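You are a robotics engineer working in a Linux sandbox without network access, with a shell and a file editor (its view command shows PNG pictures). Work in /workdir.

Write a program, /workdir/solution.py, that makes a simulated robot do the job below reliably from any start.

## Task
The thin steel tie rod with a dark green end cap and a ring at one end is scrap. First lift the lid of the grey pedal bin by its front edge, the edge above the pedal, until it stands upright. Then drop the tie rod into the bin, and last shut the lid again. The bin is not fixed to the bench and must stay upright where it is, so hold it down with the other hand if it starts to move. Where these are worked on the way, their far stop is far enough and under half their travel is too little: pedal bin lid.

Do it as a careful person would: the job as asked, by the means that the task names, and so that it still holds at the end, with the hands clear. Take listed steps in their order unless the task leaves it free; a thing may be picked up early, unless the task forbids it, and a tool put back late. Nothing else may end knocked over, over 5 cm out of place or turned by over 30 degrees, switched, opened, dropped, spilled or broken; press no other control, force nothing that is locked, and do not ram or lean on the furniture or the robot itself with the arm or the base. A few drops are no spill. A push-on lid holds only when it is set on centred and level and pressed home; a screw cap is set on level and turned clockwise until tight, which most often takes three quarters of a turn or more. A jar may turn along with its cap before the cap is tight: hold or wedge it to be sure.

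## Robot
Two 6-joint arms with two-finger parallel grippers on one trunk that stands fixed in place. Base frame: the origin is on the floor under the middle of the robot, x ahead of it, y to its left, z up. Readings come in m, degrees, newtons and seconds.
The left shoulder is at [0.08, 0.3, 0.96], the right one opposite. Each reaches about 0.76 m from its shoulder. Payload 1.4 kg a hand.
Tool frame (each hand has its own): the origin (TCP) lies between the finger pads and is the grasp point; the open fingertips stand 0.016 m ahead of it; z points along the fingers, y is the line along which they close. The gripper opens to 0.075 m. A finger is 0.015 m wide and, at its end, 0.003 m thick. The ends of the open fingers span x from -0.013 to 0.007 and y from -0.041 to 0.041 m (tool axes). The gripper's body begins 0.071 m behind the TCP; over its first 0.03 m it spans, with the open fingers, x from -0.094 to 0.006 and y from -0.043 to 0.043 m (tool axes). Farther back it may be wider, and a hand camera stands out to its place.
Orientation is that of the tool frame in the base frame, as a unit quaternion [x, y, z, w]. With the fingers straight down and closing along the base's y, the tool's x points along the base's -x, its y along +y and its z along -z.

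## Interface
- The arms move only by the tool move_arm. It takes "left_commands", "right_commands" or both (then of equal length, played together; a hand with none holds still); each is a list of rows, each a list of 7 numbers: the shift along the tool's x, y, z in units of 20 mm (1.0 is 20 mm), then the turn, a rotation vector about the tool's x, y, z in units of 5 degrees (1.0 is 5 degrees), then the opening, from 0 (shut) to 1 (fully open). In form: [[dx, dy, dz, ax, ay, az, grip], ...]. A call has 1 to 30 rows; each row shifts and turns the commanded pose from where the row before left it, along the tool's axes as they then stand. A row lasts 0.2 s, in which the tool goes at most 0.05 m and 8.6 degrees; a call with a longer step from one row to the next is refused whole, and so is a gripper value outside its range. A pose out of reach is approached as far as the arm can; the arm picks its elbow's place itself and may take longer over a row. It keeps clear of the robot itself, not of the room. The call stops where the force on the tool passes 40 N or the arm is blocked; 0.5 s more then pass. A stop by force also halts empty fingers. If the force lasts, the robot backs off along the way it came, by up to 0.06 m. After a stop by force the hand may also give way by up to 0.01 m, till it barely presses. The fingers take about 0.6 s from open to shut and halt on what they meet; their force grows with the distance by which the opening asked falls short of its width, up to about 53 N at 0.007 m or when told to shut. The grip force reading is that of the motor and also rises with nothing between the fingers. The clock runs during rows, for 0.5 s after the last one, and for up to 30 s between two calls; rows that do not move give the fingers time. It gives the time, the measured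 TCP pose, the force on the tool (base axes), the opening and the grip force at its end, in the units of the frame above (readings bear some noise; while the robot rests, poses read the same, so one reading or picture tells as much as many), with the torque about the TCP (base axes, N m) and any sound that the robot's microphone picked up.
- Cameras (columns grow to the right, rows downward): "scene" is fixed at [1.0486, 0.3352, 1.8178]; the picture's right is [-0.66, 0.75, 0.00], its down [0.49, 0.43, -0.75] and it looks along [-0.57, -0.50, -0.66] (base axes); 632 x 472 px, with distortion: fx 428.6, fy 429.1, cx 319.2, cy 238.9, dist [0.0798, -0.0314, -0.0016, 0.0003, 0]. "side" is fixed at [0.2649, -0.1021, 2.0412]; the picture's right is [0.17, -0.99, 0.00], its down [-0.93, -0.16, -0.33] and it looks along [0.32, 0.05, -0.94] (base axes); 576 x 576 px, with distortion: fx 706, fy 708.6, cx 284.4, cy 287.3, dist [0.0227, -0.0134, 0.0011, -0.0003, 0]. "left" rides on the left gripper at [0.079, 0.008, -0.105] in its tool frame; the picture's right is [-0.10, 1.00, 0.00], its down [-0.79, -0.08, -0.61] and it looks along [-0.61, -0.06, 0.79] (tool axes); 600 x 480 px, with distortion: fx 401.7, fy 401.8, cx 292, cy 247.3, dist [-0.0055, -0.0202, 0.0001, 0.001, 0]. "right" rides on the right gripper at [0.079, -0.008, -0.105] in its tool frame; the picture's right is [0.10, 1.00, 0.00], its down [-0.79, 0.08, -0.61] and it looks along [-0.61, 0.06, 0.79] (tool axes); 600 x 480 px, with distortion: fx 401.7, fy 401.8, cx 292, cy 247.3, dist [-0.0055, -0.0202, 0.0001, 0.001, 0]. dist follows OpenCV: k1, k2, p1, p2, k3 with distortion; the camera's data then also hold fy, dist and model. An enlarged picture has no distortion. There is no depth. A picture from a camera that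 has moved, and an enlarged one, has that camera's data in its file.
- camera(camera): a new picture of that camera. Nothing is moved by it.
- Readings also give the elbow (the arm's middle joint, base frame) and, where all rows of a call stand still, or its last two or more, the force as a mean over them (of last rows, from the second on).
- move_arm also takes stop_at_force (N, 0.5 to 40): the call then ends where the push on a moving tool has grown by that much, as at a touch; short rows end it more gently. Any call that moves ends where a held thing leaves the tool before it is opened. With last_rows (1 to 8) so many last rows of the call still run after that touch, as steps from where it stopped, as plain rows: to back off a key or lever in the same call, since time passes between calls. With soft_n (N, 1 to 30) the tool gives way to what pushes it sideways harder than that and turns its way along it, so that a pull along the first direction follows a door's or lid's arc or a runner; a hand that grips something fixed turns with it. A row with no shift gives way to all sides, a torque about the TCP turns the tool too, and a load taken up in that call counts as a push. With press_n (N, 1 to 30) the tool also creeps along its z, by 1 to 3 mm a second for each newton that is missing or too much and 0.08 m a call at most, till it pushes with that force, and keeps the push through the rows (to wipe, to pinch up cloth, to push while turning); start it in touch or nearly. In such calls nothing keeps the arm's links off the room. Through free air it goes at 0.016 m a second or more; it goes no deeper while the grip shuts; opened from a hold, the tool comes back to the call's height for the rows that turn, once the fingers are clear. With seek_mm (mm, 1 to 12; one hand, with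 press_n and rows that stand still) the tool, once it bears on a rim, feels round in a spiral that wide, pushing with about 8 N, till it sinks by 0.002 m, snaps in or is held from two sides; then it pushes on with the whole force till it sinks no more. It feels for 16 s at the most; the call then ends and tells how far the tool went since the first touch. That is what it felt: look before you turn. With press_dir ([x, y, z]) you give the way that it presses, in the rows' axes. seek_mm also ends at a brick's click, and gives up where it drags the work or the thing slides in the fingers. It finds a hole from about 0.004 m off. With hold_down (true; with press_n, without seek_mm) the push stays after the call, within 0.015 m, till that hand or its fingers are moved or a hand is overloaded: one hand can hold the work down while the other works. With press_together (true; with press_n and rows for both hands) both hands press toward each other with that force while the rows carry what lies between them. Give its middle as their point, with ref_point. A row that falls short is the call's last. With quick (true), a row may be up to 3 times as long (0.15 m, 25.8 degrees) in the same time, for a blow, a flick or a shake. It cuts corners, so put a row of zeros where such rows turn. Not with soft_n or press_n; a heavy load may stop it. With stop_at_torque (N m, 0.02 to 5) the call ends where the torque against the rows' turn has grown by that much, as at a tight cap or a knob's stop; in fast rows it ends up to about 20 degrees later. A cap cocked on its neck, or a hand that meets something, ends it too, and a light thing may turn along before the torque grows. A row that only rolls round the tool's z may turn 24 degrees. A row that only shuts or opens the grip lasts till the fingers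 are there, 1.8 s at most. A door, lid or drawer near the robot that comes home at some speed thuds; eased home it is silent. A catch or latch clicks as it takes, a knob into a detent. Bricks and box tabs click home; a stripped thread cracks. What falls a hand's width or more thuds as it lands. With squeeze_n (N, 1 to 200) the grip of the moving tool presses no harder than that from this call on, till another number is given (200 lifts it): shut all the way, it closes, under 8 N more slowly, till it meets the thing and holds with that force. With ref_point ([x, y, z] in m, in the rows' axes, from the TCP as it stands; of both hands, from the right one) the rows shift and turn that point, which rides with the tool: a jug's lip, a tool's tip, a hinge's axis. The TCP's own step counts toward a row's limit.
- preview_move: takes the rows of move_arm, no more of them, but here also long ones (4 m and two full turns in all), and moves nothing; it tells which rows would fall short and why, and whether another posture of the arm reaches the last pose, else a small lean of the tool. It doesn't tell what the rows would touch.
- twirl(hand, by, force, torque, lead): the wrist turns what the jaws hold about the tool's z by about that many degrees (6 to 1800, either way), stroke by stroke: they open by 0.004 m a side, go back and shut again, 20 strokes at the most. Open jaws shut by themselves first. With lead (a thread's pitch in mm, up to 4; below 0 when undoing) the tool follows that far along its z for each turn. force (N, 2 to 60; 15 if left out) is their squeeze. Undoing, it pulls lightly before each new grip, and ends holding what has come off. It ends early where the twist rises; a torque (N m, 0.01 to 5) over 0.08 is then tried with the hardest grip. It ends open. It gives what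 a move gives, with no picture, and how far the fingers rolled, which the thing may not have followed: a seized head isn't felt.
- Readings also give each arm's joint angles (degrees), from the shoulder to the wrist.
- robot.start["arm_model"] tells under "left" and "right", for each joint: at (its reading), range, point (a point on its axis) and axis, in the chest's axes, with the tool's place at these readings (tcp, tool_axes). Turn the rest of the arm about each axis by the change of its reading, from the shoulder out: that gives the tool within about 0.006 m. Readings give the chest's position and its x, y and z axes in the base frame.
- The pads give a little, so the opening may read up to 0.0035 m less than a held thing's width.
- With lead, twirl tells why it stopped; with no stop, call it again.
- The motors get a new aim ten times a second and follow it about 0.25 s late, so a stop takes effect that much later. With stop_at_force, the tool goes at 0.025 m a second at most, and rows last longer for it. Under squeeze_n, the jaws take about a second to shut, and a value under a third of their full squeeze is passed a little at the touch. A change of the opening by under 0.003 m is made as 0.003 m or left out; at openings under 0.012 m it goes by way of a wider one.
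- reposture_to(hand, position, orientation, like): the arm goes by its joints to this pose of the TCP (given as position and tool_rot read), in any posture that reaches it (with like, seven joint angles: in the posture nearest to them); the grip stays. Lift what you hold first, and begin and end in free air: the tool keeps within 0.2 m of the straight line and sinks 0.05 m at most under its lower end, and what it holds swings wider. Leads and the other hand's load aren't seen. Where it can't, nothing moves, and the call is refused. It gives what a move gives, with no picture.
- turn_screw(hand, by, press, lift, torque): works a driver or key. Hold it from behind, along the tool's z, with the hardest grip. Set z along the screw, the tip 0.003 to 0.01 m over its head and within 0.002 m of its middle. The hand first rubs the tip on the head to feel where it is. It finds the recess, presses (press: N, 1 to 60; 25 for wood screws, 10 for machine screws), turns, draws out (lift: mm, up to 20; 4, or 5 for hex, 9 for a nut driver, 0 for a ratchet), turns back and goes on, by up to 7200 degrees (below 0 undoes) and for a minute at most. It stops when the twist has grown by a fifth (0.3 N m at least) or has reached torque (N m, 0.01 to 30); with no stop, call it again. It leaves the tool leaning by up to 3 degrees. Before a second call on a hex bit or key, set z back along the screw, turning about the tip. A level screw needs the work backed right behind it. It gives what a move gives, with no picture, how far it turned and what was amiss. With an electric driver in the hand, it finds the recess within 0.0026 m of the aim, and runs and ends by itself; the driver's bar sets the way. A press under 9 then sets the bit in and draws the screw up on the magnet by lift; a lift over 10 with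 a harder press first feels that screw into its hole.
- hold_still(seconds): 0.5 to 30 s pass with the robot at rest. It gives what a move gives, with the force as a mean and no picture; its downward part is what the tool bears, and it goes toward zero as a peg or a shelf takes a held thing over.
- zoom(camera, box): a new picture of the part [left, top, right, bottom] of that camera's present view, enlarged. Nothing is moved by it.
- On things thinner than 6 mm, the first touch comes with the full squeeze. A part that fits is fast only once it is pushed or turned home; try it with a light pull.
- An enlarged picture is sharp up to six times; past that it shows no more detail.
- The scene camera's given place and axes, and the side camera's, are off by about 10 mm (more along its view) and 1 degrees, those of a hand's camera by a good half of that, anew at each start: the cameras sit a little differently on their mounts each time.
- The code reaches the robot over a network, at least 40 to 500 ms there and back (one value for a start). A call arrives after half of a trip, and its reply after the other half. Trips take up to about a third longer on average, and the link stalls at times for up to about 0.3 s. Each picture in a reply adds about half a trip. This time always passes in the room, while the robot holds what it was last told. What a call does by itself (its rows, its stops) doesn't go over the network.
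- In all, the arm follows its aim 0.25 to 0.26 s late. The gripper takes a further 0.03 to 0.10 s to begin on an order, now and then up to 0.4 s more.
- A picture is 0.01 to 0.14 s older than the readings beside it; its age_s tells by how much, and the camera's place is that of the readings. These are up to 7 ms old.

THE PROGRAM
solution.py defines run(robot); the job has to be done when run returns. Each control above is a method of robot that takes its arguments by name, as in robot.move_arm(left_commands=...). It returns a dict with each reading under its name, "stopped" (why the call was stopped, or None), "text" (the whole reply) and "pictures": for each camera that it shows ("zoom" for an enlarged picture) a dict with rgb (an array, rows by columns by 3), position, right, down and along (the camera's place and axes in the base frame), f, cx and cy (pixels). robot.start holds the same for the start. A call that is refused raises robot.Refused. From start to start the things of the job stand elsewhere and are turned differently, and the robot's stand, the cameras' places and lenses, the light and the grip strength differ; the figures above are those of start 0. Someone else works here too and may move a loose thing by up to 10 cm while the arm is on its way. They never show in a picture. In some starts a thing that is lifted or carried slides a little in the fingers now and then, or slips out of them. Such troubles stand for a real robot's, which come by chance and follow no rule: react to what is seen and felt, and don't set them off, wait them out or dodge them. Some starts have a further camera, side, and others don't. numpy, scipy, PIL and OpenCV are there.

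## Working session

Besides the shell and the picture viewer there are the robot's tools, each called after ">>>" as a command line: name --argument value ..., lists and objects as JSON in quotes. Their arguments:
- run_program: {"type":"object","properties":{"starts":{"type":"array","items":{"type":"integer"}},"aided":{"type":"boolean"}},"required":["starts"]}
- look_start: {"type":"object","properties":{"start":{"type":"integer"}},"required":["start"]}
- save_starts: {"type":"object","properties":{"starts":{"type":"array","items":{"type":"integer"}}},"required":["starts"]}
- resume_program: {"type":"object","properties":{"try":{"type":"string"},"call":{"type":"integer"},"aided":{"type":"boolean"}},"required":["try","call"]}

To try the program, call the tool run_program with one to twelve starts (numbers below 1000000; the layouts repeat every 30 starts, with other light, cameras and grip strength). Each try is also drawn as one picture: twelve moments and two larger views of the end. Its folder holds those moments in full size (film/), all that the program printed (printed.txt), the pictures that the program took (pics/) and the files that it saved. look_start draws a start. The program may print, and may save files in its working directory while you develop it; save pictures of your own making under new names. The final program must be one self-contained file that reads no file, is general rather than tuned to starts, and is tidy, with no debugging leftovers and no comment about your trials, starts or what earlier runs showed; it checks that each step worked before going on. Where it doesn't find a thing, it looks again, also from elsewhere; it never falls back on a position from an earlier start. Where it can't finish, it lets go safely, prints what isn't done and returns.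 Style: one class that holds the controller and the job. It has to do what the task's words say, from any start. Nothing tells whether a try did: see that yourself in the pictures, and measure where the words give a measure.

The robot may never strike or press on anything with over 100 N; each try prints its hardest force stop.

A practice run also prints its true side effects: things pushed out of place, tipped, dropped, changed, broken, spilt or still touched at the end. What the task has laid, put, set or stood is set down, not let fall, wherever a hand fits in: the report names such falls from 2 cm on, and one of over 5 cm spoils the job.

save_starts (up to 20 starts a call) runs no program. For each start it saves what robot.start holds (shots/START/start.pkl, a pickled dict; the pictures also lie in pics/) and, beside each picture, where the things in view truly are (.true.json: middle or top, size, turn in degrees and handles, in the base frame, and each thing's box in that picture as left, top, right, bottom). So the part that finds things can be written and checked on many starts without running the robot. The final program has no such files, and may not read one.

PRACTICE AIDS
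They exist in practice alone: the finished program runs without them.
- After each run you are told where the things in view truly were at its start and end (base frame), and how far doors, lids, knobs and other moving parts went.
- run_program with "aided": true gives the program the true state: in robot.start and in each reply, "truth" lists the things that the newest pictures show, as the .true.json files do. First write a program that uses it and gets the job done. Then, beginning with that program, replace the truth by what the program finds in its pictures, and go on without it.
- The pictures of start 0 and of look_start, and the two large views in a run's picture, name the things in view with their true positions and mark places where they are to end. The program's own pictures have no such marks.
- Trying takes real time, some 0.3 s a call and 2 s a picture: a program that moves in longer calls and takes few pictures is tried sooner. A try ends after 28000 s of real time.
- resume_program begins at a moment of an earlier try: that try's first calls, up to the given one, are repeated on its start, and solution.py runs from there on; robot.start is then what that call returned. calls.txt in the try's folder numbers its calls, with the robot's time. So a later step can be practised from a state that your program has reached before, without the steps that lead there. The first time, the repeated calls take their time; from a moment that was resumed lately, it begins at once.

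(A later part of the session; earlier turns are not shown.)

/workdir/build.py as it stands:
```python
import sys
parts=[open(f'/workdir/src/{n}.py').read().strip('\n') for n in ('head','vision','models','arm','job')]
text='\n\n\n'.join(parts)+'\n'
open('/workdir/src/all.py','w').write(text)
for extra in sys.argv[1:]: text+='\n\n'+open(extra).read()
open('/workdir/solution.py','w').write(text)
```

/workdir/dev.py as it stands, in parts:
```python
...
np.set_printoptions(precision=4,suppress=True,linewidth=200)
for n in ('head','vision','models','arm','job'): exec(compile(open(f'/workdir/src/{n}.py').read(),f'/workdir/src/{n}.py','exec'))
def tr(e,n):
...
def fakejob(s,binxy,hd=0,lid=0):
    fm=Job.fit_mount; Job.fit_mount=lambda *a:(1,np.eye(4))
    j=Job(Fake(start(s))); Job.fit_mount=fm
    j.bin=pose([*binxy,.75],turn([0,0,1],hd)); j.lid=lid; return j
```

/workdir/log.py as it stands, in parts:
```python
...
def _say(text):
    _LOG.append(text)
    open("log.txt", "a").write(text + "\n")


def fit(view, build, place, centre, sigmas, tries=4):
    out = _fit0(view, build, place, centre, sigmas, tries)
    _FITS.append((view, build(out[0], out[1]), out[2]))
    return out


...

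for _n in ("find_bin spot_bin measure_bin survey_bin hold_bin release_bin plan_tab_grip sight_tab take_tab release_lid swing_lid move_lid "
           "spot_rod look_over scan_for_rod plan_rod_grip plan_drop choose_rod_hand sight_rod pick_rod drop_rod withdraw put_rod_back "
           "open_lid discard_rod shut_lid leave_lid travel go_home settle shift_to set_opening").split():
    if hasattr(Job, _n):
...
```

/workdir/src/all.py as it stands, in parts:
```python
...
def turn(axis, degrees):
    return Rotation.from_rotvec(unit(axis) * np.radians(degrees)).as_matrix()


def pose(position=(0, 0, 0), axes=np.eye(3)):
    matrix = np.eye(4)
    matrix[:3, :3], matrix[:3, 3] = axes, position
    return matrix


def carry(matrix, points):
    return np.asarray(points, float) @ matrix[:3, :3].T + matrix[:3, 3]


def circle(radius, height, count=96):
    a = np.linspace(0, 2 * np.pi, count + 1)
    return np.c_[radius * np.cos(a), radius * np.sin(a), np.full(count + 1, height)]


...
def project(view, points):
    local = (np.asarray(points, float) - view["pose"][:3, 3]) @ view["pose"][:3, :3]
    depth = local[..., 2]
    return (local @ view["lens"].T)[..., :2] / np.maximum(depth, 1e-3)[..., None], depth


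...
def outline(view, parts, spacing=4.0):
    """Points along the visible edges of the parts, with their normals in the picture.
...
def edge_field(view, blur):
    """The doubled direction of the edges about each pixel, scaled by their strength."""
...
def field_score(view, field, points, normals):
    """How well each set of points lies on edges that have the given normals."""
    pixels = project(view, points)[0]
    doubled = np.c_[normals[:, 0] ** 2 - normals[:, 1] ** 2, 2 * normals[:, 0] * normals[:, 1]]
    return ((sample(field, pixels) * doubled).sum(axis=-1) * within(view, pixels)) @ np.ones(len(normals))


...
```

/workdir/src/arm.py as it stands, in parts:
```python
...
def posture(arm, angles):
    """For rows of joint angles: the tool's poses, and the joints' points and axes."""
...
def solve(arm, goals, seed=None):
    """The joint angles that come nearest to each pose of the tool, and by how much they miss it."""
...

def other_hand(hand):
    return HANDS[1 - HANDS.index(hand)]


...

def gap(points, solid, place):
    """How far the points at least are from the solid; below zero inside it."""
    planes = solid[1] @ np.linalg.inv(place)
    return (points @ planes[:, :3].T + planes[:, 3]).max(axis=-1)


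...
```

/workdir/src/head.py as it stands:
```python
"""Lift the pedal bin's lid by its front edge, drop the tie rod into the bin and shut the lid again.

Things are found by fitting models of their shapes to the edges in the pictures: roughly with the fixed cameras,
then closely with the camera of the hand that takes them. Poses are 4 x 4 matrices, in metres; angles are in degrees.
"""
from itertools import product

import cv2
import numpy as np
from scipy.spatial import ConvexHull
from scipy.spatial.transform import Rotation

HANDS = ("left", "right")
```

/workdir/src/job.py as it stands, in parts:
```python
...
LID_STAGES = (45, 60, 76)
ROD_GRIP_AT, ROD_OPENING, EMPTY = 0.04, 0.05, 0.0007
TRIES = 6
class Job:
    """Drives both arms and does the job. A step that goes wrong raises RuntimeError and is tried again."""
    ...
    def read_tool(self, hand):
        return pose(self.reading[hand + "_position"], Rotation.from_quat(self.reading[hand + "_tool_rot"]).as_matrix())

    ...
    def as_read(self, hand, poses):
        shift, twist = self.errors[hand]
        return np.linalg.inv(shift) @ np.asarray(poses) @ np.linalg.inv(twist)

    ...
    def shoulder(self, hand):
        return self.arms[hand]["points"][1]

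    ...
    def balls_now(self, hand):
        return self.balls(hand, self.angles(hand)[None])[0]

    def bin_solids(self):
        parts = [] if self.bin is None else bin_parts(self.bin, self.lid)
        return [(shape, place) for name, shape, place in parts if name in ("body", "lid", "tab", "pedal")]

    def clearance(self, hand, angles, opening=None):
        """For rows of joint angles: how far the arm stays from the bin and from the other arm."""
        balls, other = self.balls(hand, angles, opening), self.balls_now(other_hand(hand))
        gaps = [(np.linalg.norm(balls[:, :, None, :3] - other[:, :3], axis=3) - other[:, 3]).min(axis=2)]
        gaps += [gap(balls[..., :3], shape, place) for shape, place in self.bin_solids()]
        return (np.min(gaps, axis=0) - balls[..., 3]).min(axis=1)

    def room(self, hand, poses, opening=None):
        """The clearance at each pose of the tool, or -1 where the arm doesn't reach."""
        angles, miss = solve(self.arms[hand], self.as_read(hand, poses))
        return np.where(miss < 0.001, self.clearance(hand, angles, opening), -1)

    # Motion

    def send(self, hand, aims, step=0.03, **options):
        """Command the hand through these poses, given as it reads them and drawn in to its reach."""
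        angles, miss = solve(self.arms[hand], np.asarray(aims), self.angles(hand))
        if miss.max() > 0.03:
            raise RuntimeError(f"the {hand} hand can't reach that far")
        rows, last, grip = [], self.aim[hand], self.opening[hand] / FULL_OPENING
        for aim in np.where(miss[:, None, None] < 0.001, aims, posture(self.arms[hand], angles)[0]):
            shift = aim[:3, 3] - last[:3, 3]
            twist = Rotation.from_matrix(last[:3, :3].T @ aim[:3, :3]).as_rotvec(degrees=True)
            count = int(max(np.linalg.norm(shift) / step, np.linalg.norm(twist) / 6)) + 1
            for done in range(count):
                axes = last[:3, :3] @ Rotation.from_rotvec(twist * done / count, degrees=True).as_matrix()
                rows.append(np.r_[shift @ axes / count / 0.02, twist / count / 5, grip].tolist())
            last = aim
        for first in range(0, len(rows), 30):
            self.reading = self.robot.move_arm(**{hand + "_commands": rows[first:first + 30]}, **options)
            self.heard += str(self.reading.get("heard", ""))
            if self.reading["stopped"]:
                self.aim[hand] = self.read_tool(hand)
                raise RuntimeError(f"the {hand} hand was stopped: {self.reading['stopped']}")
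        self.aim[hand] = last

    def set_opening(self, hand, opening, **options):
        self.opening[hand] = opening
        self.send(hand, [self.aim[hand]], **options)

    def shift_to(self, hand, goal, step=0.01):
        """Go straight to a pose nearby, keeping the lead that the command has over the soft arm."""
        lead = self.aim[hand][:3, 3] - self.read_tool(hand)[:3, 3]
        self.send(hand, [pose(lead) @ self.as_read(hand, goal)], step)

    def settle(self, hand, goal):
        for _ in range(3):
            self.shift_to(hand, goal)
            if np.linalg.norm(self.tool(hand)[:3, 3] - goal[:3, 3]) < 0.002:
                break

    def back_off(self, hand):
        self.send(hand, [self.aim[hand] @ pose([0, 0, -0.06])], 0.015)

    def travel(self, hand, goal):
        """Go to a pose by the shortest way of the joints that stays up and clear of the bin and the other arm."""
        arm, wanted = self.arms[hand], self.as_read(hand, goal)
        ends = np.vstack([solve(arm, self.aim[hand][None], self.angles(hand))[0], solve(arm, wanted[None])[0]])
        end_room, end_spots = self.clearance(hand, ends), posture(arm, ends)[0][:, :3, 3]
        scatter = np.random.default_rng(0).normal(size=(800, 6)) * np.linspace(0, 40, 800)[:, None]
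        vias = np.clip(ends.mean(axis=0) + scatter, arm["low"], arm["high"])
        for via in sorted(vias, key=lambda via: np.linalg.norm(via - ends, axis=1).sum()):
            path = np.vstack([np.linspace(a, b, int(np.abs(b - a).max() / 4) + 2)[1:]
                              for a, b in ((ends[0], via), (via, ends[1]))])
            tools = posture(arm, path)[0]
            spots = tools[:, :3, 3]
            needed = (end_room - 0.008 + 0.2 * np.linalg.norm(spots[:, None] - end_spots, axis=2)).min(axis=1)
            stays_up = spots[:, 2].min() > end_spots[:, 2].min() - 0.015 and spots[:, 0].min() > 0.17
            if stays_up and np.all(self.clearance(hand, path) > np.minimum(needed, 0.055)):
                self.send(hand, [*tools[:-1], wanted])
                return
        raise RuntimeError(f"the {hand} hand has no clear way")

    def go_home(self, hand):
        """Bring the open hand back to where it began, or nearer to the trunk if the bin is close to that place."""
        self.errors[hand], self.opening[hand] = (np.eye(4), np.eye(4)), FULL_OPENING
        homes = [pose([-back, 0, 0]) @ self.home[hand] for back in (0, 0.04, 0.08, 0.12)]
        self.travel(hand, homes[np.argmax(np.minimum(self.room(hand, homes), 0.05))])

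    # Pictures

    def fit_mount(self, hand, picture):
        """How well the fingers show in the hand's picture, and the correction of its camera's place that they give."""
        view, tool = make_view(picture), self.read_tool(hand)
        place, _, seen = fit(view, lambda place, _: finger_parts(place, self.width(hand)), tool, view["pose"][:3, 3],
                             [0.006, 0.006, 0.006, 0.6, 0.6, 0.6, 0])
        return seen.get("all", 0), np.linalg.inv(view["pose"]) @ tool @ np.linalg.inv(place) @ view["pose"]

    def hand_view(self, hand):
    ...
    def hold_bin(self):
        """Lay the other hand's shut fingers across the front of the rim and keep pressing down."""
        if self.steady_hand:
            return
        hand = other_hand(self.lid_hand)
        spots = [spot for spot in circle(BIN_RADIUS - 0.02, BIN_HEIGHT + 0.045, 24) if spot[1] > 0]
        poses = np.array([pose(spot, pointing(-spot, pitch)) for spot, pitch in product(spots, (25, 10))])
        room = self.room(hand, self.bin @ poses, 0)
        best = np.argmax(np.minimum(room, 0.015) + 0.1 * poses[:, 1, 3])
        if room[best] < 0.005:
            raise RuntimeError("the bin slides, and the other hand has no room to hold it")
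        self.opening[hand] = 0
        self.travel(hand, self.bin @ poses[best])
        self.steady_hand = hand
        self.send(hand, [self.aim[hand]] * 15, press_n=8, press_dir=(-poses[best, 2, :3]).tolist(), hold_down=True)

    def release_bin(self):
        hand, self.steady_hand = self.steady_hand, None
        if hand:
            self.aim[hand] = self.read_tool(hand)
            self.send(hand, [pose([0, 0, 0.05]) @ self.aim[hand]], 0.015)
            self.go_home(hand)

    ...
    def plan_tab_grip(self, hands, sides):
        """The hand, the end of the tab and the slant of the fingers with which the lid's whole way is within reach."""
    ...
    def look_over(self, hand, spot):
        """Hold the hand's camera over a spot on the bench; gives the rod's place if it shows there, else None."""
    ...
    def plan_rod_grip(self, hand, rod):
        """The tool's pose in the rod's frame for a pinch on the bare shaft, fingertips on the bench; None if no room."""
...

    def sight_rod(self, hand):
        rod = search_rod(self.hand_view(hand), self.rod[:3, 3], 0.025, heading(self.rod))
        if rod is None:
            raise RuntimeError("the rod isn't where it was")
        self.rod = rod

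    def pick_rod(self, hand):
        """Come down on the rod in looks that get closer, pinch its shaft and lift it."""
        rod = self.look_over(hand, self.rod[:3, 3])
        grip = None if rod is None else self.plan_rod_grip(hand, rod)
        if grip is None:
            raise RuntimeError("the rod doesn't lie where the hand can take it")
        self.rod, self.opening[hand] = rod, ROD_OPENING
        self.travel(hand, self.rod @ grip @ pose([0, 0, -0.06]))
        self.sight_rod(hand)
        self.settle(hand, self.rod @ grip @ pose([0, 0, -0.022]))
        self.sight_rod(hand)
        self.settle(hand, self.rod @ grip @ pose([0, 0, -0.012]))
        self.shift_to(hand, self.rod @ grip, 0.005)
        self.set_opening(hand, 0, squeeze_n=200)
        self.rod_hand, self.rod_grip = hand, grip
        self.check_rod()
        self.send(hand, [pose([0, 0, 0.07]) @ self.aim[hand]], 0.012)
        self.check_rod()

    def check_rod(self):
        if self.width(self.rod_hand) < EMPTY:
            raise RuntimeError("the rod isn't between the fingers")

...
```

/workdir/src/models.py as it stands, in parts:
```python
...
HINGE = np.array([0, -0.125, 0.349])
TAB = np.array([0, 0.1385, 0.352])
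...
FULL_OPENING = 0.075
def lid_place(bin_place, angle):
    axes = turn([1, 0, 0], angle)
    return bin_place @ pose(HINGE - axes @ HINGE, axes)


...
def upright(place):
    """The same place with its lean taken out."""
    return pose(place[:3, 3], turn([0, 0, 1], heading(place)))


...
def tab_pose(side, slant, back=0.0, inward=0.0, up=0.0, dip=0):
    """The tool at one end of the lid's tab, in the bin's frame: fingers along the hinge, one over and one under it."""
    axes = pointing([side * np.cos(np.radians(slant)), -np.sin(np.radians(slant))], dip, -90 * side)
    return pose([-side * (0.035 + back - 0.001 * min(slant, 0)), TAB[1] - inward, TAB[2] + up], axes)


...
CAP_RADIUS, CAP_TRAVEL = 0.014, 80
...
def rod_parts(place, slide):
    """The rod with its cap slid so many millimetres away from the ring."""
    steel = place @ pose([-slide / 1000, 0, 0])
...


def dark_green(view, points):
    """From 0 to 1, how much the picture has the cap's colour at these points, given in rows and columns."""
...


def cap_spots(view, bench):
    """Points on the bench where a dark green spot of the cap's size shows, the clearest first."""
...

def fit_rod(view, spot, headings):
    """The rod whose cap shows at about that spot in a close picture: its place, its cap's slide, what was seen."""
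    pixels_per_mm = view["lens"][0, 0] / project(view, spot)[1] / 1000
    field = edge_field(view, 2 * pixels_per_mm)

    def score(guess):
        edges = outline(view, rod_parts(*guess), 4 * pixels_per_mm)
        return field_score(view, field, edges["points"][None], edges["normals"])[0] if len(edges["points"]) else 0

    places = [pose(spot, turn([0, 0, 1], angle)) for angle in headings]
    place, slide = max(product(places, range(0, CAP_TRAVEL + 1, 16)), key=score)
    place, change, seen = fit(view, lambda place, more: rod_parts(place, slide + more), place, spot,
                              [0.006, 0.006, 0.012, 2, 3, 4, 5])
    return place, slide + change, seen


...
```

View /tmp/m.png

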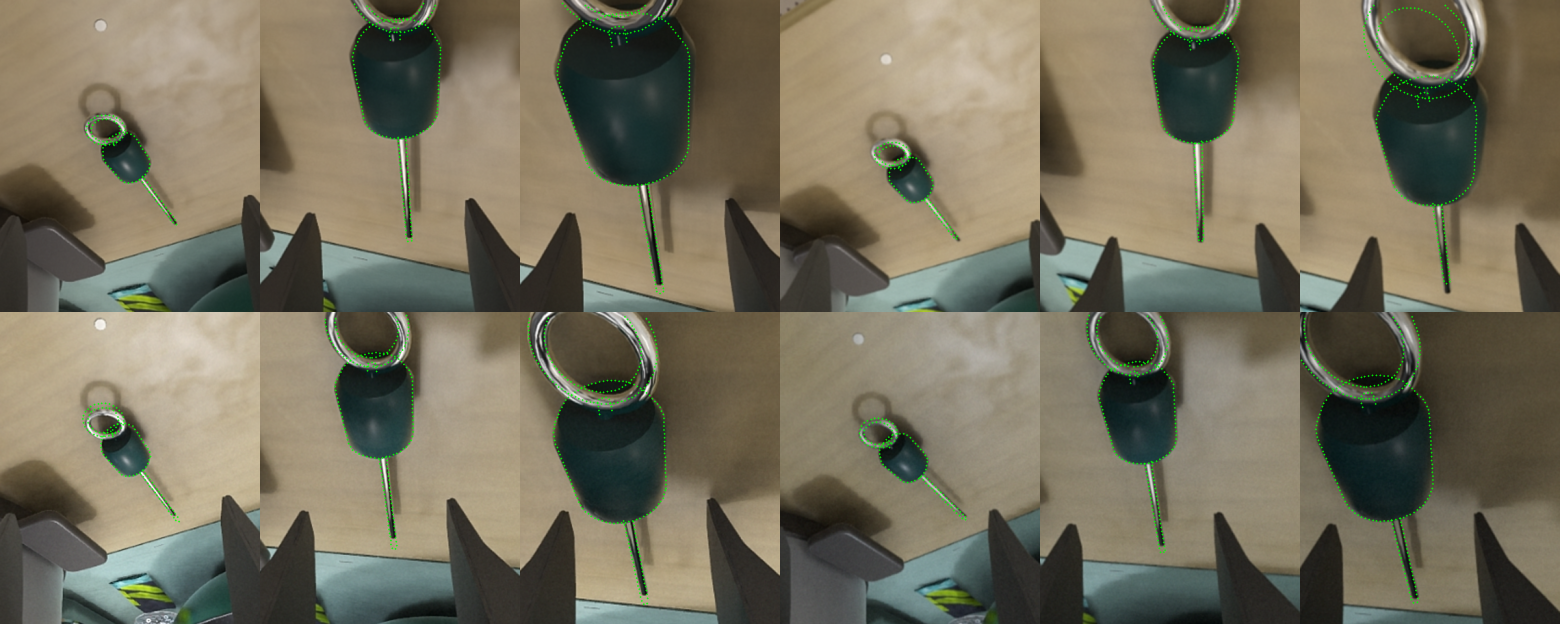

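```bash
cd /workdir; python3 - <<'EOF'
def sub(p,a,b):
    s=open(p).read(); assert s.count(a)==1,(p,a,s.count(a)); open(p,'w').write(s.replace(a,b))
def cut(p,a,b,new):
    s=open(p).read(); i=s.index(a); j=s.index(b,i) if b else len(s); open(p,'w').write(s[:i]+new+s[j:])
open('ed.py','w').write('''def sub(p,a,b):
    p='/workdir/src/'+p; s=open(p).read(); assert s.count(a)==1,(p,a,s.count(a)); open(p,'w').write(s.replace(a,b))
def cut(p,a,b,new):
    p='/workdir/src/'+p; s=open(p).read(); i=s.index(a); j=s.index(b,i) if b else len(s); open(p,'w').write(s[:i]+new+s[j:])
''')
EOF
python3 - <<'EOF'
import sys; sys.path.insert(0,'/workdir')
from ed import *
cut('models.py','def fit_rod(',None,'''def fit_rod(view, spot):
    """The rod whose cap shows at about that spot in a close picture: its place, its cap's slide, what was seen."""
    pixels_per_mm = view["lens"][0, 0] / project(view, spot)[1] / 1000
    field = edge_field(view, 2 * pixels_per_mm)

    def score(guess):
        edges = outline(view, rod_parts(*guess), 4 * pixels_per_mm)
        return field_score(view, field, edges["points"][None], edges["normals"])[0] if len(edges["points"]) else 0

    places = [pose(spot, turn([0, 0, 1], angle)) for angle in range(0, 360, 5)]
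    place, slide = max(product(places, range(0, CAP_TRAVEL + 1, 16)), key=score)
    place, change, seen = fit(view, lambda place, more: rod_parts(place, slide + more), place, spot,
                              [0.006, 0.006, 0.012, 2, 3, 4, 5])
    return place, slide + change, seen


def search_rod(view, near, radius):
    """The place of the rod's cap within that radius, with x along the longer bare end of the shaft, or None."""
    spots = [spot for spot in cap_spots(view, near[2] - CAP_RADIUS) if np.linalg.norm(spot - near) < radius]
    for spot in spots[:3]:
        place, slide, seen = fit_rod(view, spot)
        cap, around = (dark_green(view, carry(place, circle(r, 0))[None]).mean() for r in (0.008, 0.032))
        if min(seen.get("cap", 0), seen.get("shaft", 0)) > 0.45 and min(seen["all"], cap - 2 * around) > 0.58:
            return upright(place) @ pose(axes=turn([0, 0, 1], 180 * (slide > CAP_TRAVEL / 2)))
    return None
''')
sub('head.py','from scipy.spatial import ConvexHull\n','from scipy.sparse.csgraph import dijkstra\nfrom scipy.spatial import ConvexHull\nfrom scipy.spatial.distance import cdist\n')
sub('arm.py','def other_hand(','''def between(start, end):
    return np.linspace(start, end, int(np.abs(end - start).max() / 4) + 2)[1:]


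def find_route(arm, start, end, is_free):
    """Rows of joint angles that lead from start to end through free postures only, or None."""
    if is_free(between(start, end)).all():
        return between(start, end)
    random = np.random.default_rng(0)
    stops = np.linspace(start, end, 1500) + random.normal(size=(1500, 6)) * random.uniform(5, 30, (1500, 1))
    stops = np.clip(stops, arm["low"], arm["high"])
    stops = np.vstack([start, end, stops[is_free(stops)]])
    costs = cdist(stops, stops) ** 1.5
    for _ in range(200):
        onward, chain = dijkstra(costs, indices=1, return_predecessors=True)[1], [0]
        while onward[chain[-1]] >= 0:
            chain.append(onward[chain[-1]])
        if chain[-1] != 1:
            break
        blocked = [(a, b) for a, b in zip(chain, chain[1:]) if not is_free(between(stops[a], stops[b])).all()]
        for a, b in blocked:
            costs[a, b] = costs[b, a] = 0
        if not blocked:
            legs = []
            while len(chain) > 1:
                skip = max(k for k in range(1, len(chain)) if is_free(between(stops[chain[0]], stops[chain[k]])).all())
                legs.append(between(stops[chain[0]], stops[chain[skip]]))
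                chain = chain[skip:]
            return np.vstack(legs)
    return None


def other_hand(''')
cut('job.py','    def travel(','    def go_home(','''    def travel(self, hand, goal):
        """Go to a pose by a short way that keeps clear of the bin and the other arm, no lower and no farther out."""
        arm, wanted = self.arms[hand], self.as_read(hand, goal)
        ends = np.vstack([solve(arm, self.aim[hand][None], self.angles(hand))[0], solve(arm, wanted[None])[0]])
        end_balls = self.balls(hand, ends)
        end_room, bounds = self.clearance(hand, end_balls), np.minimum(extent(end_balls).min(axis=0) - 0.02, [2, 2, 0.12])

        def is_free(angles):
            balls = self.balls(hand, angles)
            away = np.linalg.norm((balls[:, None] - end_balls)[..., :3], axis=3).mean(axis=2)
            needed = np.minimum((end_room - 0.008 + 0.2 * away).min(axis=1), 0.055)
            return (self.clearance(hand, balls) > needed) & (extent(balls) > bounds).all(axis=1)

        route = find_route(arm, *ends, is_free)
        if route is None:
            raise RuntimeError(f"the {hand} hand has no clear way")
        self.send(hand, [*posture(arm, route)[0][:-1], wanted])

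''')
sub('arm.py','def gap(','''def extent(balls):
    """For rows of balls: how high above the floor they stay, how far short of the wall ahead, how far off the trunk."""
    x, z, radius = balls[..., 0], balls[..., 2], balls[..., 3]
    return np.c_[(z - radius).min(axis=1), 1 - (x + radius).max(axis=1), (x - radius)[:, 5:].min(axis=1)]


def gap(''')
cut('job.py','    def clearance(','    # Motion','''    def clearance(self, hand, balls):
        """For rows of the arm's balls: how far they stay from the bin and from the other arm."""
        other = self.balls_now(other_hand(hand))
        gaps = [(np.linalg.norm(balls[:, :, None, :3] - other[:, :3], axis=3) - other[:, 3]).min(axis=2)]
        gaps += [gap(balls[..., :3], shape, place) for shape, place in self.bin_solids()]
        return (np.min(gaps, axis=0) - balls[..., 3]).min(axis=1)

    def room(self, hand, poses, opening=None):
        """The clearance at each pose of the tool, or -1 where the arm doesn't reach."""
        angles, miss = solve(self.arms[hand], self.as_read(hand, poses))
        return np.where(miss < 0.001, self.clearance(hand, self.balls(hand, angles, opening)), -1)

''')
cut('job.py','    def sight_rod(','    def check_rod(','''    def sight_rod(self, hand):
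        """Shift the rod's place to where the hand's camera shows its cap now."""
        shifts = cap_spots(self.hand_view(hand), self.rod[2, 3] - CAP_RADIUS) - self.rod[:3, 3]
        shifts = shifts[np.linalg.norm(shifts, axis=1) < 0.025]
        if not len(shifts):
            raise RuntimeError("the rod isn't where it was")
        self.rod = pose(shifts[0]) @ self.rod

    def pick_rod(self, hand):
        """Come down on the rod in looks that get closer, feel for the bench, pinch the shaft and lift it."""
        rod = self.look_over(hand, self.rod[:3, 3])
        grip = None if rod is None else self.plan_rod_grip(hand, rod)
        if grip is None:
            raise RuntimeError("the rod doesn't lie where the hand can take it")
        self.rod, self.opening[hand] = rod, ROD_OPENING
        self.travel(hand, self.rod @ grip @ pose([0, 0, -0.06]))
        self.sight_rod(hand)
        self.settle(hand, self.rod @ grip @ pose([0, 0, -0.015]))
        self.press(hand, 3)
        self.set_opening(hand, 0, squeeze_n=200)
        self.rod_hand, self.rod_grip = hand, grip
        self.check_rod()
        self.send(hand, [pose([0, 0, 0.07]) @ self.aim[hand]], 0.012)
        self.check_rod()

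''')
sub('job.py','    def back_off(','''    def press(self, hand, force, **options):
        """Creep on until the hand bears on something with that force."""
        self.send(hand, [self.aim[hand]] * 10, press_n=force, **options)
        self.aim[hand] = self.read_tool(hand)

    def back_off(''')
sub('job.py','''        self.send(hand, [self.aim[hand]] * 15, press_n=8, press_dir=(-poses[best, 2, :3]).tolist(), hold_down=True)
''','''        self.press(hand, 8, press_dir=(-poses[best, 2, :3]).tolist(), hold_down=True)
''')
sub('job.py','''            self.aim[hand] = self.read_tool(hand)
            self.send(hand, [pose([0, 0, 0.05])''','''            self.send(hand, [pose([0, 0, 0.05])''')
sub('job.py','0.04, 0.05, 0.0007','0.04, 0.04, 0.0007')
EOF
cat > t28.py <<'EOF'
from dev import *
rng=np.random.default_rng(1)
for s,b in ((2,(.605,-.1475)),(0,(.6,-.2)),(1,(.55,-.15)),(2,(.58,-.14)),(2,(.55,-.22)),(1,(.5,-.12)),(2,(.55,-.05)),(2,(.6,.1))):
    j=fakejob(s,b); t=time.time(); out=[]
    try:
        hand,side,sl=j.plan_tab_grip(HANDS,(1,-1)); out.append((hand,side,sl))
        looks=[lid_place(j.bin,0)@tab_pose(side,sl,b,.06,.07,10) for b,sl in product((.16,.13,.1),(20,10,0))]
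        for g in (looks[np.argmax(np.minimum(j.room(hand,looks),.05))], j.bin@tab_pose(side,8,.07,0,.04,8)):
            r=j.robot.rows; j.travel(hand,g); out.append(j.robot.rows-r)
        j.shift_to(hand,j.bin@tab_pose(side,sl)); j.back_off(hand); r=j.robot.rows; j.go_home(hand); out.append(j.robot.rows-r)
    except RuntimeError as e: out.append(str(e))
    P=np.array(j.robot.trace[hand])[:,:3,3] if j.robot.trace[hand] else np.zeros((1,3))
    print(s,b,out,round(time.time()-t,1),P.min(0),P.max(0))
EOF
python3 t28.py
```

```text
2 (0.605, -0.1475) [('right', 1, 0), 35, 9, 50] 1.1 [ 0.2819 -0.4103  0.8733] [0.57   0.0548 1.2217]
0 (0.6, -0.2) [('right', 1, 0), 30, 8, 36] 0.6 [ 0.3064 -0.2972  0.8843] [ 0.565  -0.0393  1.172 ]
1 (0.55, -0.15) [('right', 1, 4), 30, 15, 53] 1.7 [ 0.1858 -0.2997  0.8769] [0.515  0.0401 1.172 ]
2 (0.58, -0.14) [('right', 1, 0), 30, 12, 51] 0.9 [ 0.2648 -0.3931  0.8798] [0.545  0.0484 1.172 ]
2 (0.55, -0.22) [('right', 1, 4), 29, 11, 48] 0.7 [ 0.2403 -0.3331  0.8688] [ 0.515  -0.0571  1.172 ]
1 (0.5, -0.12) [('right', 1, 8), 31, 13, 'the right hand has no clear way'] 1.9 [ 0.2998 -0.341   0.9098] [0.465  0.0269 1.1763]
2 (0.55, -0.05) [('right', 1, 0), 36, 7, 66] 2.0 [ 0.355  -0.398   0.8843] [0.515  0.1569 1.3269]
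2 (0.6, 0.1) ['no hand can take the lid all the way'] 0.2 [0. 0. 0.] [0. 0. 0.]
```

```bash
cd /workdir; python3 - <<'EOF'
from ed import *
sub('job.py','''    def travel(self, hand, goal):
        """Go to a pose by a short way that keeps clear of the bin and the other arm, no lower and no farther out."""
''','''    def way_to(self, hand, goal):
        """A short way to a pose that keeps clear of the bin and the other arm, no lower and no farther out; or None."""
''')
cut('job.py','''        if route is None:
            raise RuntimeError(f"the {hand} hand has no''','    # Pictures','''        return None if route is None else [*posture(arm, route)[0][:-1], wanted]

    def travel(self, hand, goal):
        way = self.way_to(hand, goal)
        if way is None:
            raise RuntimeError(f"the {hand} hand has no clear way")
        self.send(hand, way)

    def go_home(self, hand):
        """Bring the open hand back to where it began, or to the nearest place beside that which leaves it room."""
        self.errors[hand], self.opening[hand] = (np.eye(4), np.eye(4)), FULL_OPENING
        aside = np.array([-0.03, 0.04 * np.sign(self.shoulder(hand)[1]), 0.03])
        homes = np.array([pose(count * aside) @ self.home[hand] for count in range(5)])
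        for home in homes[self.room(hand, homes) > 0.05]:
            way = self.way_to(hand, home)
            if way is not None:
                self.send(hand, way)
                break

''')
EOF
python3 t28.py; sed -i 's/go_home settle shift_to set_opening/go_home settle press set_opening/; s/ release_bin plan_tab/ plan_tab/' log.py; python3 build.py log.py
```

```text
2 (0.605, -0.1475) [('right', 1, 0), 35, 9, 58] 3.4 [ 0.3372 -0.4175  0.8909] [0.57   0.0075 1.3579]
0 (0.6, -0.2) [('right', 1, 0), 30, 8, 36] 0.8 [ 0.3064 -0.2972  0.8843] [ 0.565  -0.0393  1.172 ]
1 (0.55, -0.15) [('right', 1, 4), 30, 15, 53] 2.0 [ 0.1858 -0.2997  0.8769] [0.515  0.0401 1.172 ]
2 (0.58, -0.14) [('right', 1, 0), 30, 12, 54] 1.4 [ 0.3672 -0.3931  0.9005] [0.545  0.0017 1.4232]
2 (0.55, -0.22) [('right', 1, 4), 29, 11, 53] 1.0 [ 0.3072 -0.4538  0.8883] [ 0.515  -0.0114  1.355 ]
1 (0.5, -0.12) [('right', 1, 8), 31, 13, 54] 1.0 [ 0.2765 -0.4318  0.9098] [0.465  0.0695 1.3167]
2 (0.55, -0.05) [('right', 1, 0), 36, 7, 66] 1.8 [ 0.355  -0.398   0.8843] [0.515  0.1569 1.3269]
2 (0.6, 0.1) ['no hand can take the lid all the way'] 0.2 [0. 0. 0.] [0. 0. 0.]
```

>>> run_program --starts '[20,23,25,1,4,3]'

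```text
start 20: the program ran to its end; ended at 135 s after 66 calls; force stops 0; side effects: none; picture: runs/009_start20/film.png
truly, at the start (base frame, m): pedal bin lid middle [0.6, -0.149, 1.113], turned to -0.0 degrees (shut 0.0, open 94.0); handle tie rod middle [0.572, 0.093, 0.764], turned -90.0 degrees; pedal bin middle [0.6, -0.15, 0.922], turned -180.0 degrees; tie rod end cap middle [0.545, 0.093, 0.764], slid to 0.0002 (shut 0.0, open 0.08); pedal middle [0.6, 0.0, 0.789], turned to -0.0 degrees (shut 0.0, open 6.0); eye bolt middle [0.789, -0.238, 0.77], turned -90.0 degrees; eye bolt middle [0.788, -0.188, 0.796], turned -90.0 degrees; eye bolt middle [0.78, -0.155, 0.791], turned -90.0 degrees; eye bolt middle [0.807, -0.205, 0.77], turned -90.0 degrees; wok handle middle [0.822, 0.38, 0.811], turned -74.0 degrees; eye bolt middle [0.801, -0.138, 0.77], turned -90.0 degrees
truly, at the end (base frame, m): pedal bin lid middle [0.601, -0.15, 1.113], turned to -0.0 degrees (shut 0.0, open 94.0); handle tie rod middle [0.646, -0.164, 0.788], turned -151.0 degrees; pedal bin middle [0.601, -0.151, 0.922], turned -180.0 degrees; pedal middle [0.6, -0.001, 0.789], turned to -0.0 degrees (shut 0.0, open 6.0); tie rod end cap middle [0.637, -0.147, 0.788], slid to 0.0071 (shut 0.0, open 0.08); wok handle middle [0.822, 0.38, 0.811], turned -74.0 degrees
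truly, parts that move: pedal bin lid turns from 0 (shut) to 94 (open) degrees: -0 at the start, -0 to 90.4 on the way, -0 at the end; tie rod end cap slides from 0 (shut) to 80 (open) mm: 0.2 at the start, -0 to 7.4 on the way, 7.1 at the end; pedal turns from 0 (shut) to 6 (open) degrees: -0 at the start, -0 to -0 on the way, -0 at the end
The tie rod is in the bin and the lid is shut.

start 23: the program ran to its end; ended at 132 s after 68 calls; force stops 0; side effects: none; picture: runs/009_start23/film.png
truly, at the start (base frame, m): pedal bin lid middle [0.6, -0.149, 1.113], turned to -0.0 degrees (shut 0.0, open 94.0); handle tie rod middle [0.572, 0.093, 0.764], turned -90.0 degrees; pedal bin middle [0.6, -0.15, 0.922], turned -180.0 degrees; tie rod end cap middle [0.545, 0.093, 0.764], slid to 0.0002 (shut 0.0, open 0.08); pedal middle [0.6, 0.0, 0.789], turned to -0.0 degrees (shut 0.0, open 6.0); wok handle middle [0.822, 0.38, 0.811], turned -74.0 degrees
truly, at the end (base frame, m): pedal bin lid middle [0.601, -0.15, 1.113], turned to -0.0 degrees (shut 0.0, open 94.0); handle tie rod middle [0.634, -0.174, 0.788], turned -130.0 degrees; pedal bin middle [0.601, -0.151, 0.922], turned -179.0 degrees; tie rod end cap middle [0.613, -0.157, 0.788], slid to -0.0 (shut 0.0, open 0.08); pedal middle [0.599, -0.001, 0.789], turned to -0.0 degrees (shut 0.0, open 6.0); wok handle middle [0.822, 0.38, 0.811], turned -74.0 degrees
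truly, parts that move: pedal bin lid turns from 0 (shut) to 94 (open) degrees: -0 at the start, -0 to 91 on the way, -0 at the end; tie rod end cap slides from 0 (shut) to 80 (open) mm: 0.2 at the start, -0 to 0.6 on the way, -0 at the end; pedal turns from 0 (shut) to 6 (open) degrees: -0 at the start, -0 to -0 on the way, -0 at the end
The tie rod is in the bin and the lid is shut.

start 25: the program ran to its end; ended at 133 s after 68 calls; force stops 0; side effects: none; picture: runs/009_start25/film.png
truly, at the start (base frame, m): pedal bin lid middle [0.6, -0.149, 1.113], turned to -0.0 degrees (shut 0.0, open 94.0); handle tie rod middle [0.572, 0.093, 0.764], turned -90.0 degrees; pedal bin middle [0.6, -0.15, 0.922], turned -180.0 degrees; tie rod end cap middle [0.545, 0.093, 0.764], slid to 0.0002 (shut 0.0, open 0.08); pedal middle [0.6, 0.0, 0.789], turned to -0.0 degrees (shut 0.0, open 6.0); eye bolt middle [0.789, -0.238, 0.77], turned -90.0 degrees; eye bolt middle [0.788, -0.188, 0.796], turned -90.0 degrees; eye bolt middle [0.78, -0.155, 0.791], turned -90.0 degrees; wok handle middle [0.822, 0.38, 0.811], turned -74.0 degrees; eye bolt middle [0.801, -0.138, 0.77], turned -90.0 degrees
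truly, at the end (base frame, m): pedal bin lid middle [0.601, -0.151, 1.113], turned to -0.0 degrees (shut 0.0, open 94.0); handle tie rod middle [0.633, -0.167, 0.788], turned -130.0 degrees; pedal bin middle [0.601, -0.152, 0.922], turned -179.0 degrees; pedal middle [0.599, -0.002, 0.789], turned to -0.0 degrees (shut 0.0, open 6.0); tie rod end cap middle [0.612, -0.15, 0.788], slid to -0.0 (shut 0.0, open 0.08); wok handle middle [0.822, 0.38, 0.811], turned -74.0 degrees
truly, parts that move: pedal bin lid turns from 0 (shut) to 94 (open) degrees: -0 at the start, -0 to 91.2 on the way, -0 at the end; tie rod end cap slides from 0 (shut) to 80 (open) mm: 0.2 at the start, -0 to 3.5 on the way, -0 at the end; pedal turns from 0 (shut) to 6 (open) degrees: -0 at the start, -0 to -0 on the way, -0 at the end
The tie rod is in the bin and the lid is shut.

start 1: the program ran to its end; ended at 129 s after 67 calls; force stops 0; side effects: none; picture: runs/009_start1/film.png
truly, at the start (base frame, m): pedal bin lid middle [0.55, -0.149, 1.113], turned to -0.0 degrees (shut 0.0, open 94.0); handle tie rod middle [0.522, 0.093, 0.764], turned -90.0 degrees; pedal bin middle [0.55, -0.15, 0.922], turned -180.0 degrees; tie rod end cap middle [0.495, 0.093, 0.764], slid to 0.0002 (shut 0.0, open 0.08); pedal middle [0.55, 0.0, 0.789], turned to -0.0 degrees (shut 0.0, open 6.0); wok handle middle [0.772, 0.38, 0.811], turned -74.0 degrees; eye bolt middle [0.739, -0.238, 0.77], turned -90.0 degrees
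truly, at the end (base frame, m): pedal bin lid middle [0.55, -0.149, 1.113], turned to -0.0 degrees (shut 0.0, open 94.0); handle tie rod middle [0.576, -0.181, 0.788], turned -139.0 degrees; pedal bin middle [0.55, -0.15, 0.922], turned 180.0 degrees; tie rod end cap middle [0.57, -0.174, 0.788], slid to 0.018 (shut 0.0, open 0.08); pedal middle [0.55, 0.0, 0.789], turned to -0.0 degrees (shut 0.0, open 6.0); wok handle middle [0.772, 0.38, 0.811], turned -74.0 degrees
truly, parts that move: pedal bin lid turns from 0 (shut) to 94 (open) degrees: -0 at the start, -0 to 91.7 on the way, -0 at the end; tie rod end cap slides from 0 (shut) to 80 (open) mm: 0.2 at the start, 0 to 18.2 on the way, 18 at the end; pedal turns from 0 (shut) to 6 (open) degrees: -0 at the start, -0 to -0 on the way, -0 at the end
The tie rod is in the bin and the lid is shut.

start 4: the program ran to its end; ended at 134 s after 66 calls; force stops 0; side effects: none; picture: runs/009_start4/film.png
truly, at the start (base frame, m): pedal bin lid middle [0.55, -0.149, 1.113], turned to -0.0 degrees (shut 0.0, open 94.0); handle tie rod middle [0.522, 0.093, 0.764], turned -90.0 degrees; pedal bin middle [0.55, -0.15, 0.922], turned -180.0 degrees; tie rod end cap middle [0.495, 0.093, 0.764], slid to 0.0002 (shut 0.0, open 0.08); pedal middle [0.55, 0.0, 0.789], turned to -0.0 degrees (shut 0.0, open 6.0); wok handle middle [0.772, 0.38, 0.811], turned -74.0 degrees
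truly, at the end (base frame, m): pedal bin lid middle [0.551, -0.151, 1.113], turned to -0.0 degrees (shut 0.0, open 94.0); handle tie rod middle [0.601, -0.129, 0.788], turned -121.0 degrees; pedal bin middle [0.551, -0.152, 0.922], turned -179.0 degrees; pedal middle [0.549, -0.002, 0.789], turned to -0.0 degrees (shut 0.0, open 6.0); tie rod end cap middle [0.591, -0.123, 0.788], slid to 0.0159 (shut 0.0, open 0.08); nut middle [0.778, 0.295, 0.815], turned 16.0 degrees; wok handle middle [0.772, 0.38, 0.811], turned -74.0 degrees; nut middle [0.796, 0.295, 0.803], turned 16.0 degrees
truly, parts that move: pedal bin lid turns from 0 (shut) to 94 (open) degrees: -0 at the start, -0 to 91 on the way, -0 at the end; tie rod end cap slides from 0 (shut) to 80 (open) mm: 0.2 at the start, -0 to 16 on the way, 15.9 at the end; pedal turns from 0 (shut) to 6 (open) degrees: -0 at the start, -0 to -0 on the way, -0 at the end
The tie rod is in the bin and the lid is shut.

start 3: the program ran to its end; ended at 127 s after 68 calls; force stops 0; side effects: none; picture: runs/009_start3/film.png
truly, at the start (base frame, m): pedal bin lid middle [0.6, -0.199, 1.113], turned to -0.0 degrees (shut 0.0, open 94.0); handle tie rod middle [0.572, 0.043, 0.764], turned -90.0 degrees; pedal bin middle [0.6, -0.2, 0.922], turned -180.0 degrees; tie rod end cap middle [0.545, 0.043, 0.764], slid to 0.0002 (shut 0.0, open 0.08); pedal middle [0.6, -0.05, 0.789], turned to -0.0 degrees (shut 0.0, open 6.0); wok handle middle [0.822, 0.33, 0.811], turned -74.0 degrees
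truly, at the end (base frame, m): pedal bin lid middle [0.6, -0.199, 1.113], turned to -0.0 degrees (shut 0.0, open 94.0); handle tie rod middle [0.588, -0.135, 0.788], turned 124.0 degrees; pedal bin middle [0.6, -0.2, 0.922], turned 180.0 degrees; tie rod end cap middle [0.571, -0.147, 0.788], slid to 0.0067 (shut 0.0, open 0.08); pedal middle [0.601, -0.05, 0.789], turned to -0.0 degrees (shut 0.0, open 6.0); wok handle middle [0.822, 0.33, 0.811], turned -74.0 degrees; nut middle [0.828, 0.245, 0.815], turned 16.0 degrees
truly, parts that move: pedal bin lid turns from 0 (shut) to 94 (open) degrees: -0 at the start, -0 to 90.6 on the way, -0 at the end; tie rod end cap slides from 0 (shut) to 80 (open) mm: 0.2 at the start, -0 to 6.8 on the way, 6.7 at the end; pedal turns from 0 (shut) to 6 (open) degrees: -0 at the start, -0 to -0 on the way, -0 at the end
The tie rod is in the bin and the lid is shut.
```

```bash
cd /workdir; cat > summ.py <<'EOF'
import sys,re,glob
import numpy as np
for d in sorted(sum((glob.glob(f'/workdir/runs/{a}*') for a in sys.argv[1:]),[])):
    try: L=open(d+'/log.txt').read().splitlines()
    except FileNotFoundError: continue
    def seen(l,*n):
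        s=dict(re.findall(r'(\w+):(\d\.\d\d)',l)); return '/'.join(s.get(k,'-')[-2:] for k in n)
    def num(l,key): return np.array(re.search(key+r' \[([^\]]*)\]',l).group(1).split(),float)
    g=lambda n:[l for l in L if re.match(r'\s*[\d.]+\s+'+n+r'\(',l)]
    out=[d.split('/')[-1][9:]]
    out.append('cams%d'%g('spot_bin')[0].count('P['))
    out.append('tab '+' '.join(seen(l,'all','lid','tab') for l in g('sight_tab')))
    out.append('w'+' '.join(re.search(r' w (\S+)',l).group(1)[3:] for l in g('take_tab')+g('pick_rod') if ' w ' in l))
    out.append('lid '+' '.join((re.search(r'-> \[(\S+?),',l).group(1)[:4] if '-> [' in l else 'None')+('*' if 'True' in l else '') for l in g('measure_bin')))
    out.append('minall '+min(seen(l,'all') for l in g('measure_bin')))
    out.append('Fmax %.0f'%max([np.linalg.norm(num(l,'F')) for l in g('swing_lid') if ' F ' in l]+[0]))
    out.append('rod '+' '.join(seen(l,'all','cap','shaft') for l in g('spot_rod')[:1]+g('look_over')))
    for l,r in zip(g('press'),g('sight_rod')):
        z=float(re.search(r'rod P\[[^,]*,[^,]*, ([\d.]+)',r).group(1)); out.append('dz %.0f F%.0f q%d'%(1000*(num(l,'tool')[2]-z),num(l,'F')[2],num(l,'q')[2]))
    out.append('ERR%d'%sum('!!' in l for l in L) if any('!!' in l for l in L) else '')
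    print(' | '.join(out))
EOF
python3 summ.py 009; sed -n 28,48p runs/009_start20/log.txt | cut -c1-230
```

```text
1 | cams2 | tab 86/86/82 86/86/80 80/68/68 | w050 025 | lid 0.07 42.8 59.4 76.4 91.9 77.5 60.7 45.7 0.14 0.15 | minall 81 | Fmax 9 | rod 79/89/76 75/81/74 | dz 18 F5 q78 | 
20 | cams2 | tab 88/85/83 86/85/80 79/59/78 | w048 024 | lid 0.11 42.3 58.4 75.1 93.7 75.8 59.9 44.7 0.10 0.20 | minall 80 | Fmax 7 | rod 70/82/57 75/82/76 | dz 21 F6 q53 | 
23 | cams2 | tab 89/85/85 88/89/80 81/67/71 | w050 024 | lid -0.0 43.4 58.2 75.0 89.5 74.7 59.1 44.4 0.14 1.05 | minall 73 | Fmax 10 | rod 68/80/56 78/80/79 | dz 20 F6 q51 | 
25 | cams2 | tab 85/78/77 87/88/79 78/66/59 | w049 025 | lid 0.08 42.9 58.9 75.3 91.5 76.4 59.9 44.8 0.14 0.11 | minall 80 | Fmax 6 | rod 77/74/82 71/83/73 | dz 21 F5 q49 | 
3 | cams2 | tab 89/86/87 86/84/79 78/61/70 | w048 026 | lid -0.4 41.8 58.4 None 90.3 75.9 60.0 44.6 -0.3 0.98 | minall 77 | Fmax 7 | rod 67/82/55 76/82/71 | dz 13 F5 q57 | 
4 | cams2 | tab 87/86/86 87/87/79 81/69/72 | w049 027 | lid 0.12 42.8 58.7 75.6 90.7 75.9 60.4 44.6 0.31 0.15 | minall 81 | Fmax 11 | rod 71/84/61 75/83/74 | dz 18 F6 q67 | 
  54.0     plan_drop(left,P[0.0388, 0.0006, 0.0032]h-52.8) -> P[0.5903, -0.1393, 1.2105]h4.3 cpu 0.3 | tool [0.398 0.297 0.885] F [ 0.8 -0.1 -0.2] w 0.0750 err [0. 0. 0.] [0. 0. 0.] q [ 0 27 93 60 90  0]
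  54.0   choose_rod_hand(P[0.5501, 0.091, 0.7605]h0.5) -> left cpu 0.5
  59.8       travel(left,P[0.454, 0.1337, 0.9032]h-24.0) -> None cpu 0.0 | tool [0.451 0.136 0.902] F [-3.8  1.9 -0.3] w 0.0750 err [0. 0. 0.] [0. 0. 0.] q [23 27 89 45 90 -1]
  59.8     look_over(left,[0.5501,0.09105,0.7605]) -> P[0.5657, 0.0728, 0.7593]h-2.0 cpu 0.7 | tool [0.451 0.136 0.902] F [-3.8  1.9 -0.3] w 0.0750 err [0. 0. 0.] [0. 0. 0.] q [23 27 89 45 90 -1] seen all:0.75 cap:0.82 eye:0.68 ri
  59.8     plan_rod_grip(left,P[0.5657, 0.0728, 0.7593]h-2.0) -> P[0.0378, 0.003, 0.0052]h-113.3 cpu 0.2 | tool [0.451 0.136 0.902] F [-3.8  1.9 -0.3] w 0.0750 err [0. 0. 0.] [0. 0. 0.] q [23 27 89 45 90 -1]
  63.2     travel(left,P[0.584, 0.1034, 0.8133]h-115.3) -> None cpu 0.0 | tool [0.583 0.102 0.817] F [-10.9   1.6   1. ] w 0.0400 err [0. 0. 0.] [0. 0. 0.] q [12 58 61 34 67 21]
  63.2     sight_rod(left) -> None cpu 0.1 | tool [0.583 0.102 0.817] F [-10.9   1.6   1. ] w 0.0400 err [0. 0. 0.] [0. 0. 0.] q [12 58 61 34 67 21] rod P[0.564, 0.082, 0.7593]h-2.0
  66.8     settle(left,P[0.597, 0.0909, 0.7767]h-115.3) -> None cpu 0.0 | tool [0.599 0.094 0.781] F [-0.3  2.9  5.8] w 0.0400 err [0. 0. 0.] [0. 0. 0.] q [13 66 53 32 67 22]
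  69.5     press(left,3) -> None cpu 0.0 | tool [0.599 0.094 0.78 ] F [-9.   3.6  5.5] w 0.0400 err [0. 0. 0.] [0. 0. 0.] q [13 67 53 32 67 23]
  70.7     set_opening(left,0) -> None cpu 0.0 | tool [0.601 0.085 0.778] F [-0.8  1.6  3.6] w 0.0024 err [0. 0. 0.] [0. 0. 0.] q [14 67 53 31 67 23]
  72.6   pick_rod(left) -> None cpu 1.0 | tool [0.592 0.086 0.819] F [-0.4  0.7 -2.1] w 0.0024 err [0. 0. 0.] [0. 0. 0.] q [14 64 50 40 67 23]
  72.6     plan_drop(left,P[0.0378, 0.003, 0.0052]h-113.3) -> P[0.5903, -0.1393, 1.2105]h4.3 cpu 0.3 | tool [0.592 0.086 0.819] F [-0.4  0.7 -2.1] w 0.0024 err [0. 0. 0.] [0. 0. 0.] q [14 64 50 40 67 23]
  78.3     travel(left,P[0.592, 0.0857, 1.2105]h-22.7) -> None cpu 0.0 | tool [0.592 0.077 1.182] F [-0.4  0.8 -2.2] w 0.0024 err [0. 0. 0.] [0. 0. 0.] q [22 19 71 12 89  0]
  82.9     travel(left,P[0.5903, -0.1393, 1.2105]h4.3) -> None cpu 0.4 | tool [ 0.585 -0.146  1.192] F [-10.5  11.6  -6.8] w 0.0024 err [0. 0. 0.] [0. 0. 0.] q [ 44  47  38   6  93 -44]
  85.2     set_opening(left,0.04) -> None cpu 0.0 | tool [ 0.589 -0.143  1.193] F [ 3.8 -4.5  1.2] w 0.0405 err [0. 0. 0.] [0. 0. 0.] q [ 43  46  38   6  91 -45]
  87.6     set_opening(left,0) -> None cpu 0.0 | tool [ 0.588 -0.142  1.196] F [ 4.4 -6.1  3.6] w 0.0000 err [0. 0. 0.] [0. 0. 0.] q [ 43  46  38   5  91 -45]
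  87.6   drop_rod() -> None cpu 0.8 heard thud | tool [ 0.588 -0.142  1.196] F [ 4.4 -6.1  3.6] w 0.0000 err [0. 0. 0.] [0. 0. 0.] q [ 43  46  38   5  91 -45]
  95.6     go_home(left) -> None cpu 0.4 | tool [0.401 0.289 0.869] F [-5.5 -0.2 -0.3] w 0.0750 err [0. 0. 0.] [0. 0. 0.] q [ 2 28 96 56 89  0]
  95.6   withdraw() -> None cpu 0.4
  95.6   spot_rod() -> None cpu 2.8 seen all:0.51 cap:0.63 eye:0.25 ring:0.27 shaft:0.72
  95.6 discard_rod() -> None cpu 7.4
```

```bash
cd /workdir; python3 - <<'EOF'
from ed import *
cut('job.py','    def room(','    # Motion','''    def room(self, hand, poses, opening=None):
        """The clearance at each pose of the tool; less where the elbow is nearly straight, and -1 out of reach."""
        angles, miss = solve(self.arms[hand], self.as_read(hand, poses))
        bend = 0.002 * (angles[:, 2] - self.arms[hand]["low"][2])
        return np.where(miss < 0.001, np.minimum(self.clearance(hand, self.balls(hand, angles, opening)), bend), -1)

''')
cut('job.py','    def press(','    def back_off(','''    def press(self, hand, force, **options):
        """Creep on until the hand bears on something with that force."""
        self.send(hand, [self.aim[hand]] * 14, press_n=force, **options)

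    def lift_off(self, hand):
        """Rise from a press, which has moved the command by an unknown way."""
        self.send(hand, [pose([0, 0, 0.08]) @ self.aim[hand]], 0.012)
        self.aim[hand] = self.read_tool(hand)

''')
sub('job.py','''            self.send(hand, [pose([0, 0, 0.05]) @ self.aim[hand]], 0.015)
''','''            self.lift_off(hand)
''')
sub('job.py','''        self.settle(hand, self.rod @ grip @ pose([0, 0, -0.015]))
''','''        self.settle(hand, self.rod @ grip @ pose([0, 0, -0.027]))
''')
sub('job.py','''        self.check_rod()
        self.send(hand, [pose([0, 0, 0.07]) @ self.aim[hand]], 0.012)
        self.check_rod()
''','''        self.lift_off(hand)
        self.check_rod()
''')
EOF
cat >> log.py <<'EOF'


_fbl0 = fit_bin_and_lid


def fit_bin_and_lid(view, place, angles):
    out = _fbl0(view, place, angles)
    corners = np.array([[0, 0, 0], TAB, HINGE])
    moved = np.linalg.norm(carry(np.linalg.inv(place) @ out[1], corners) - corners, axis=1).max()
    _say(f"         fbl trust {out[0]:.2f} angle {out[2]:.1f} moved {1000 * moved:.1f}")
    return out


_send0 = Job.send


def _send(self, hand, aims, *a, **k):
    if hand == self.rod_hand:
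        P = np.array([x[:3, 3] for x in aims])
        _say(f"         carry min {P.min(0)} max {P.max(0)}")
    return _send0(self, hand, aims, *a, **k)


Job.send = _send
EOF
cat > opt_noside.py <<'EOF'
_init0 = Job.__init__


def _init(self, robot):
    _init0(self, robot)
    self.cameras = ["scene"]


Job.__init__ = _init
EOF
python3 build.py log.py opt_noside.py
```

```text
(no output)
```

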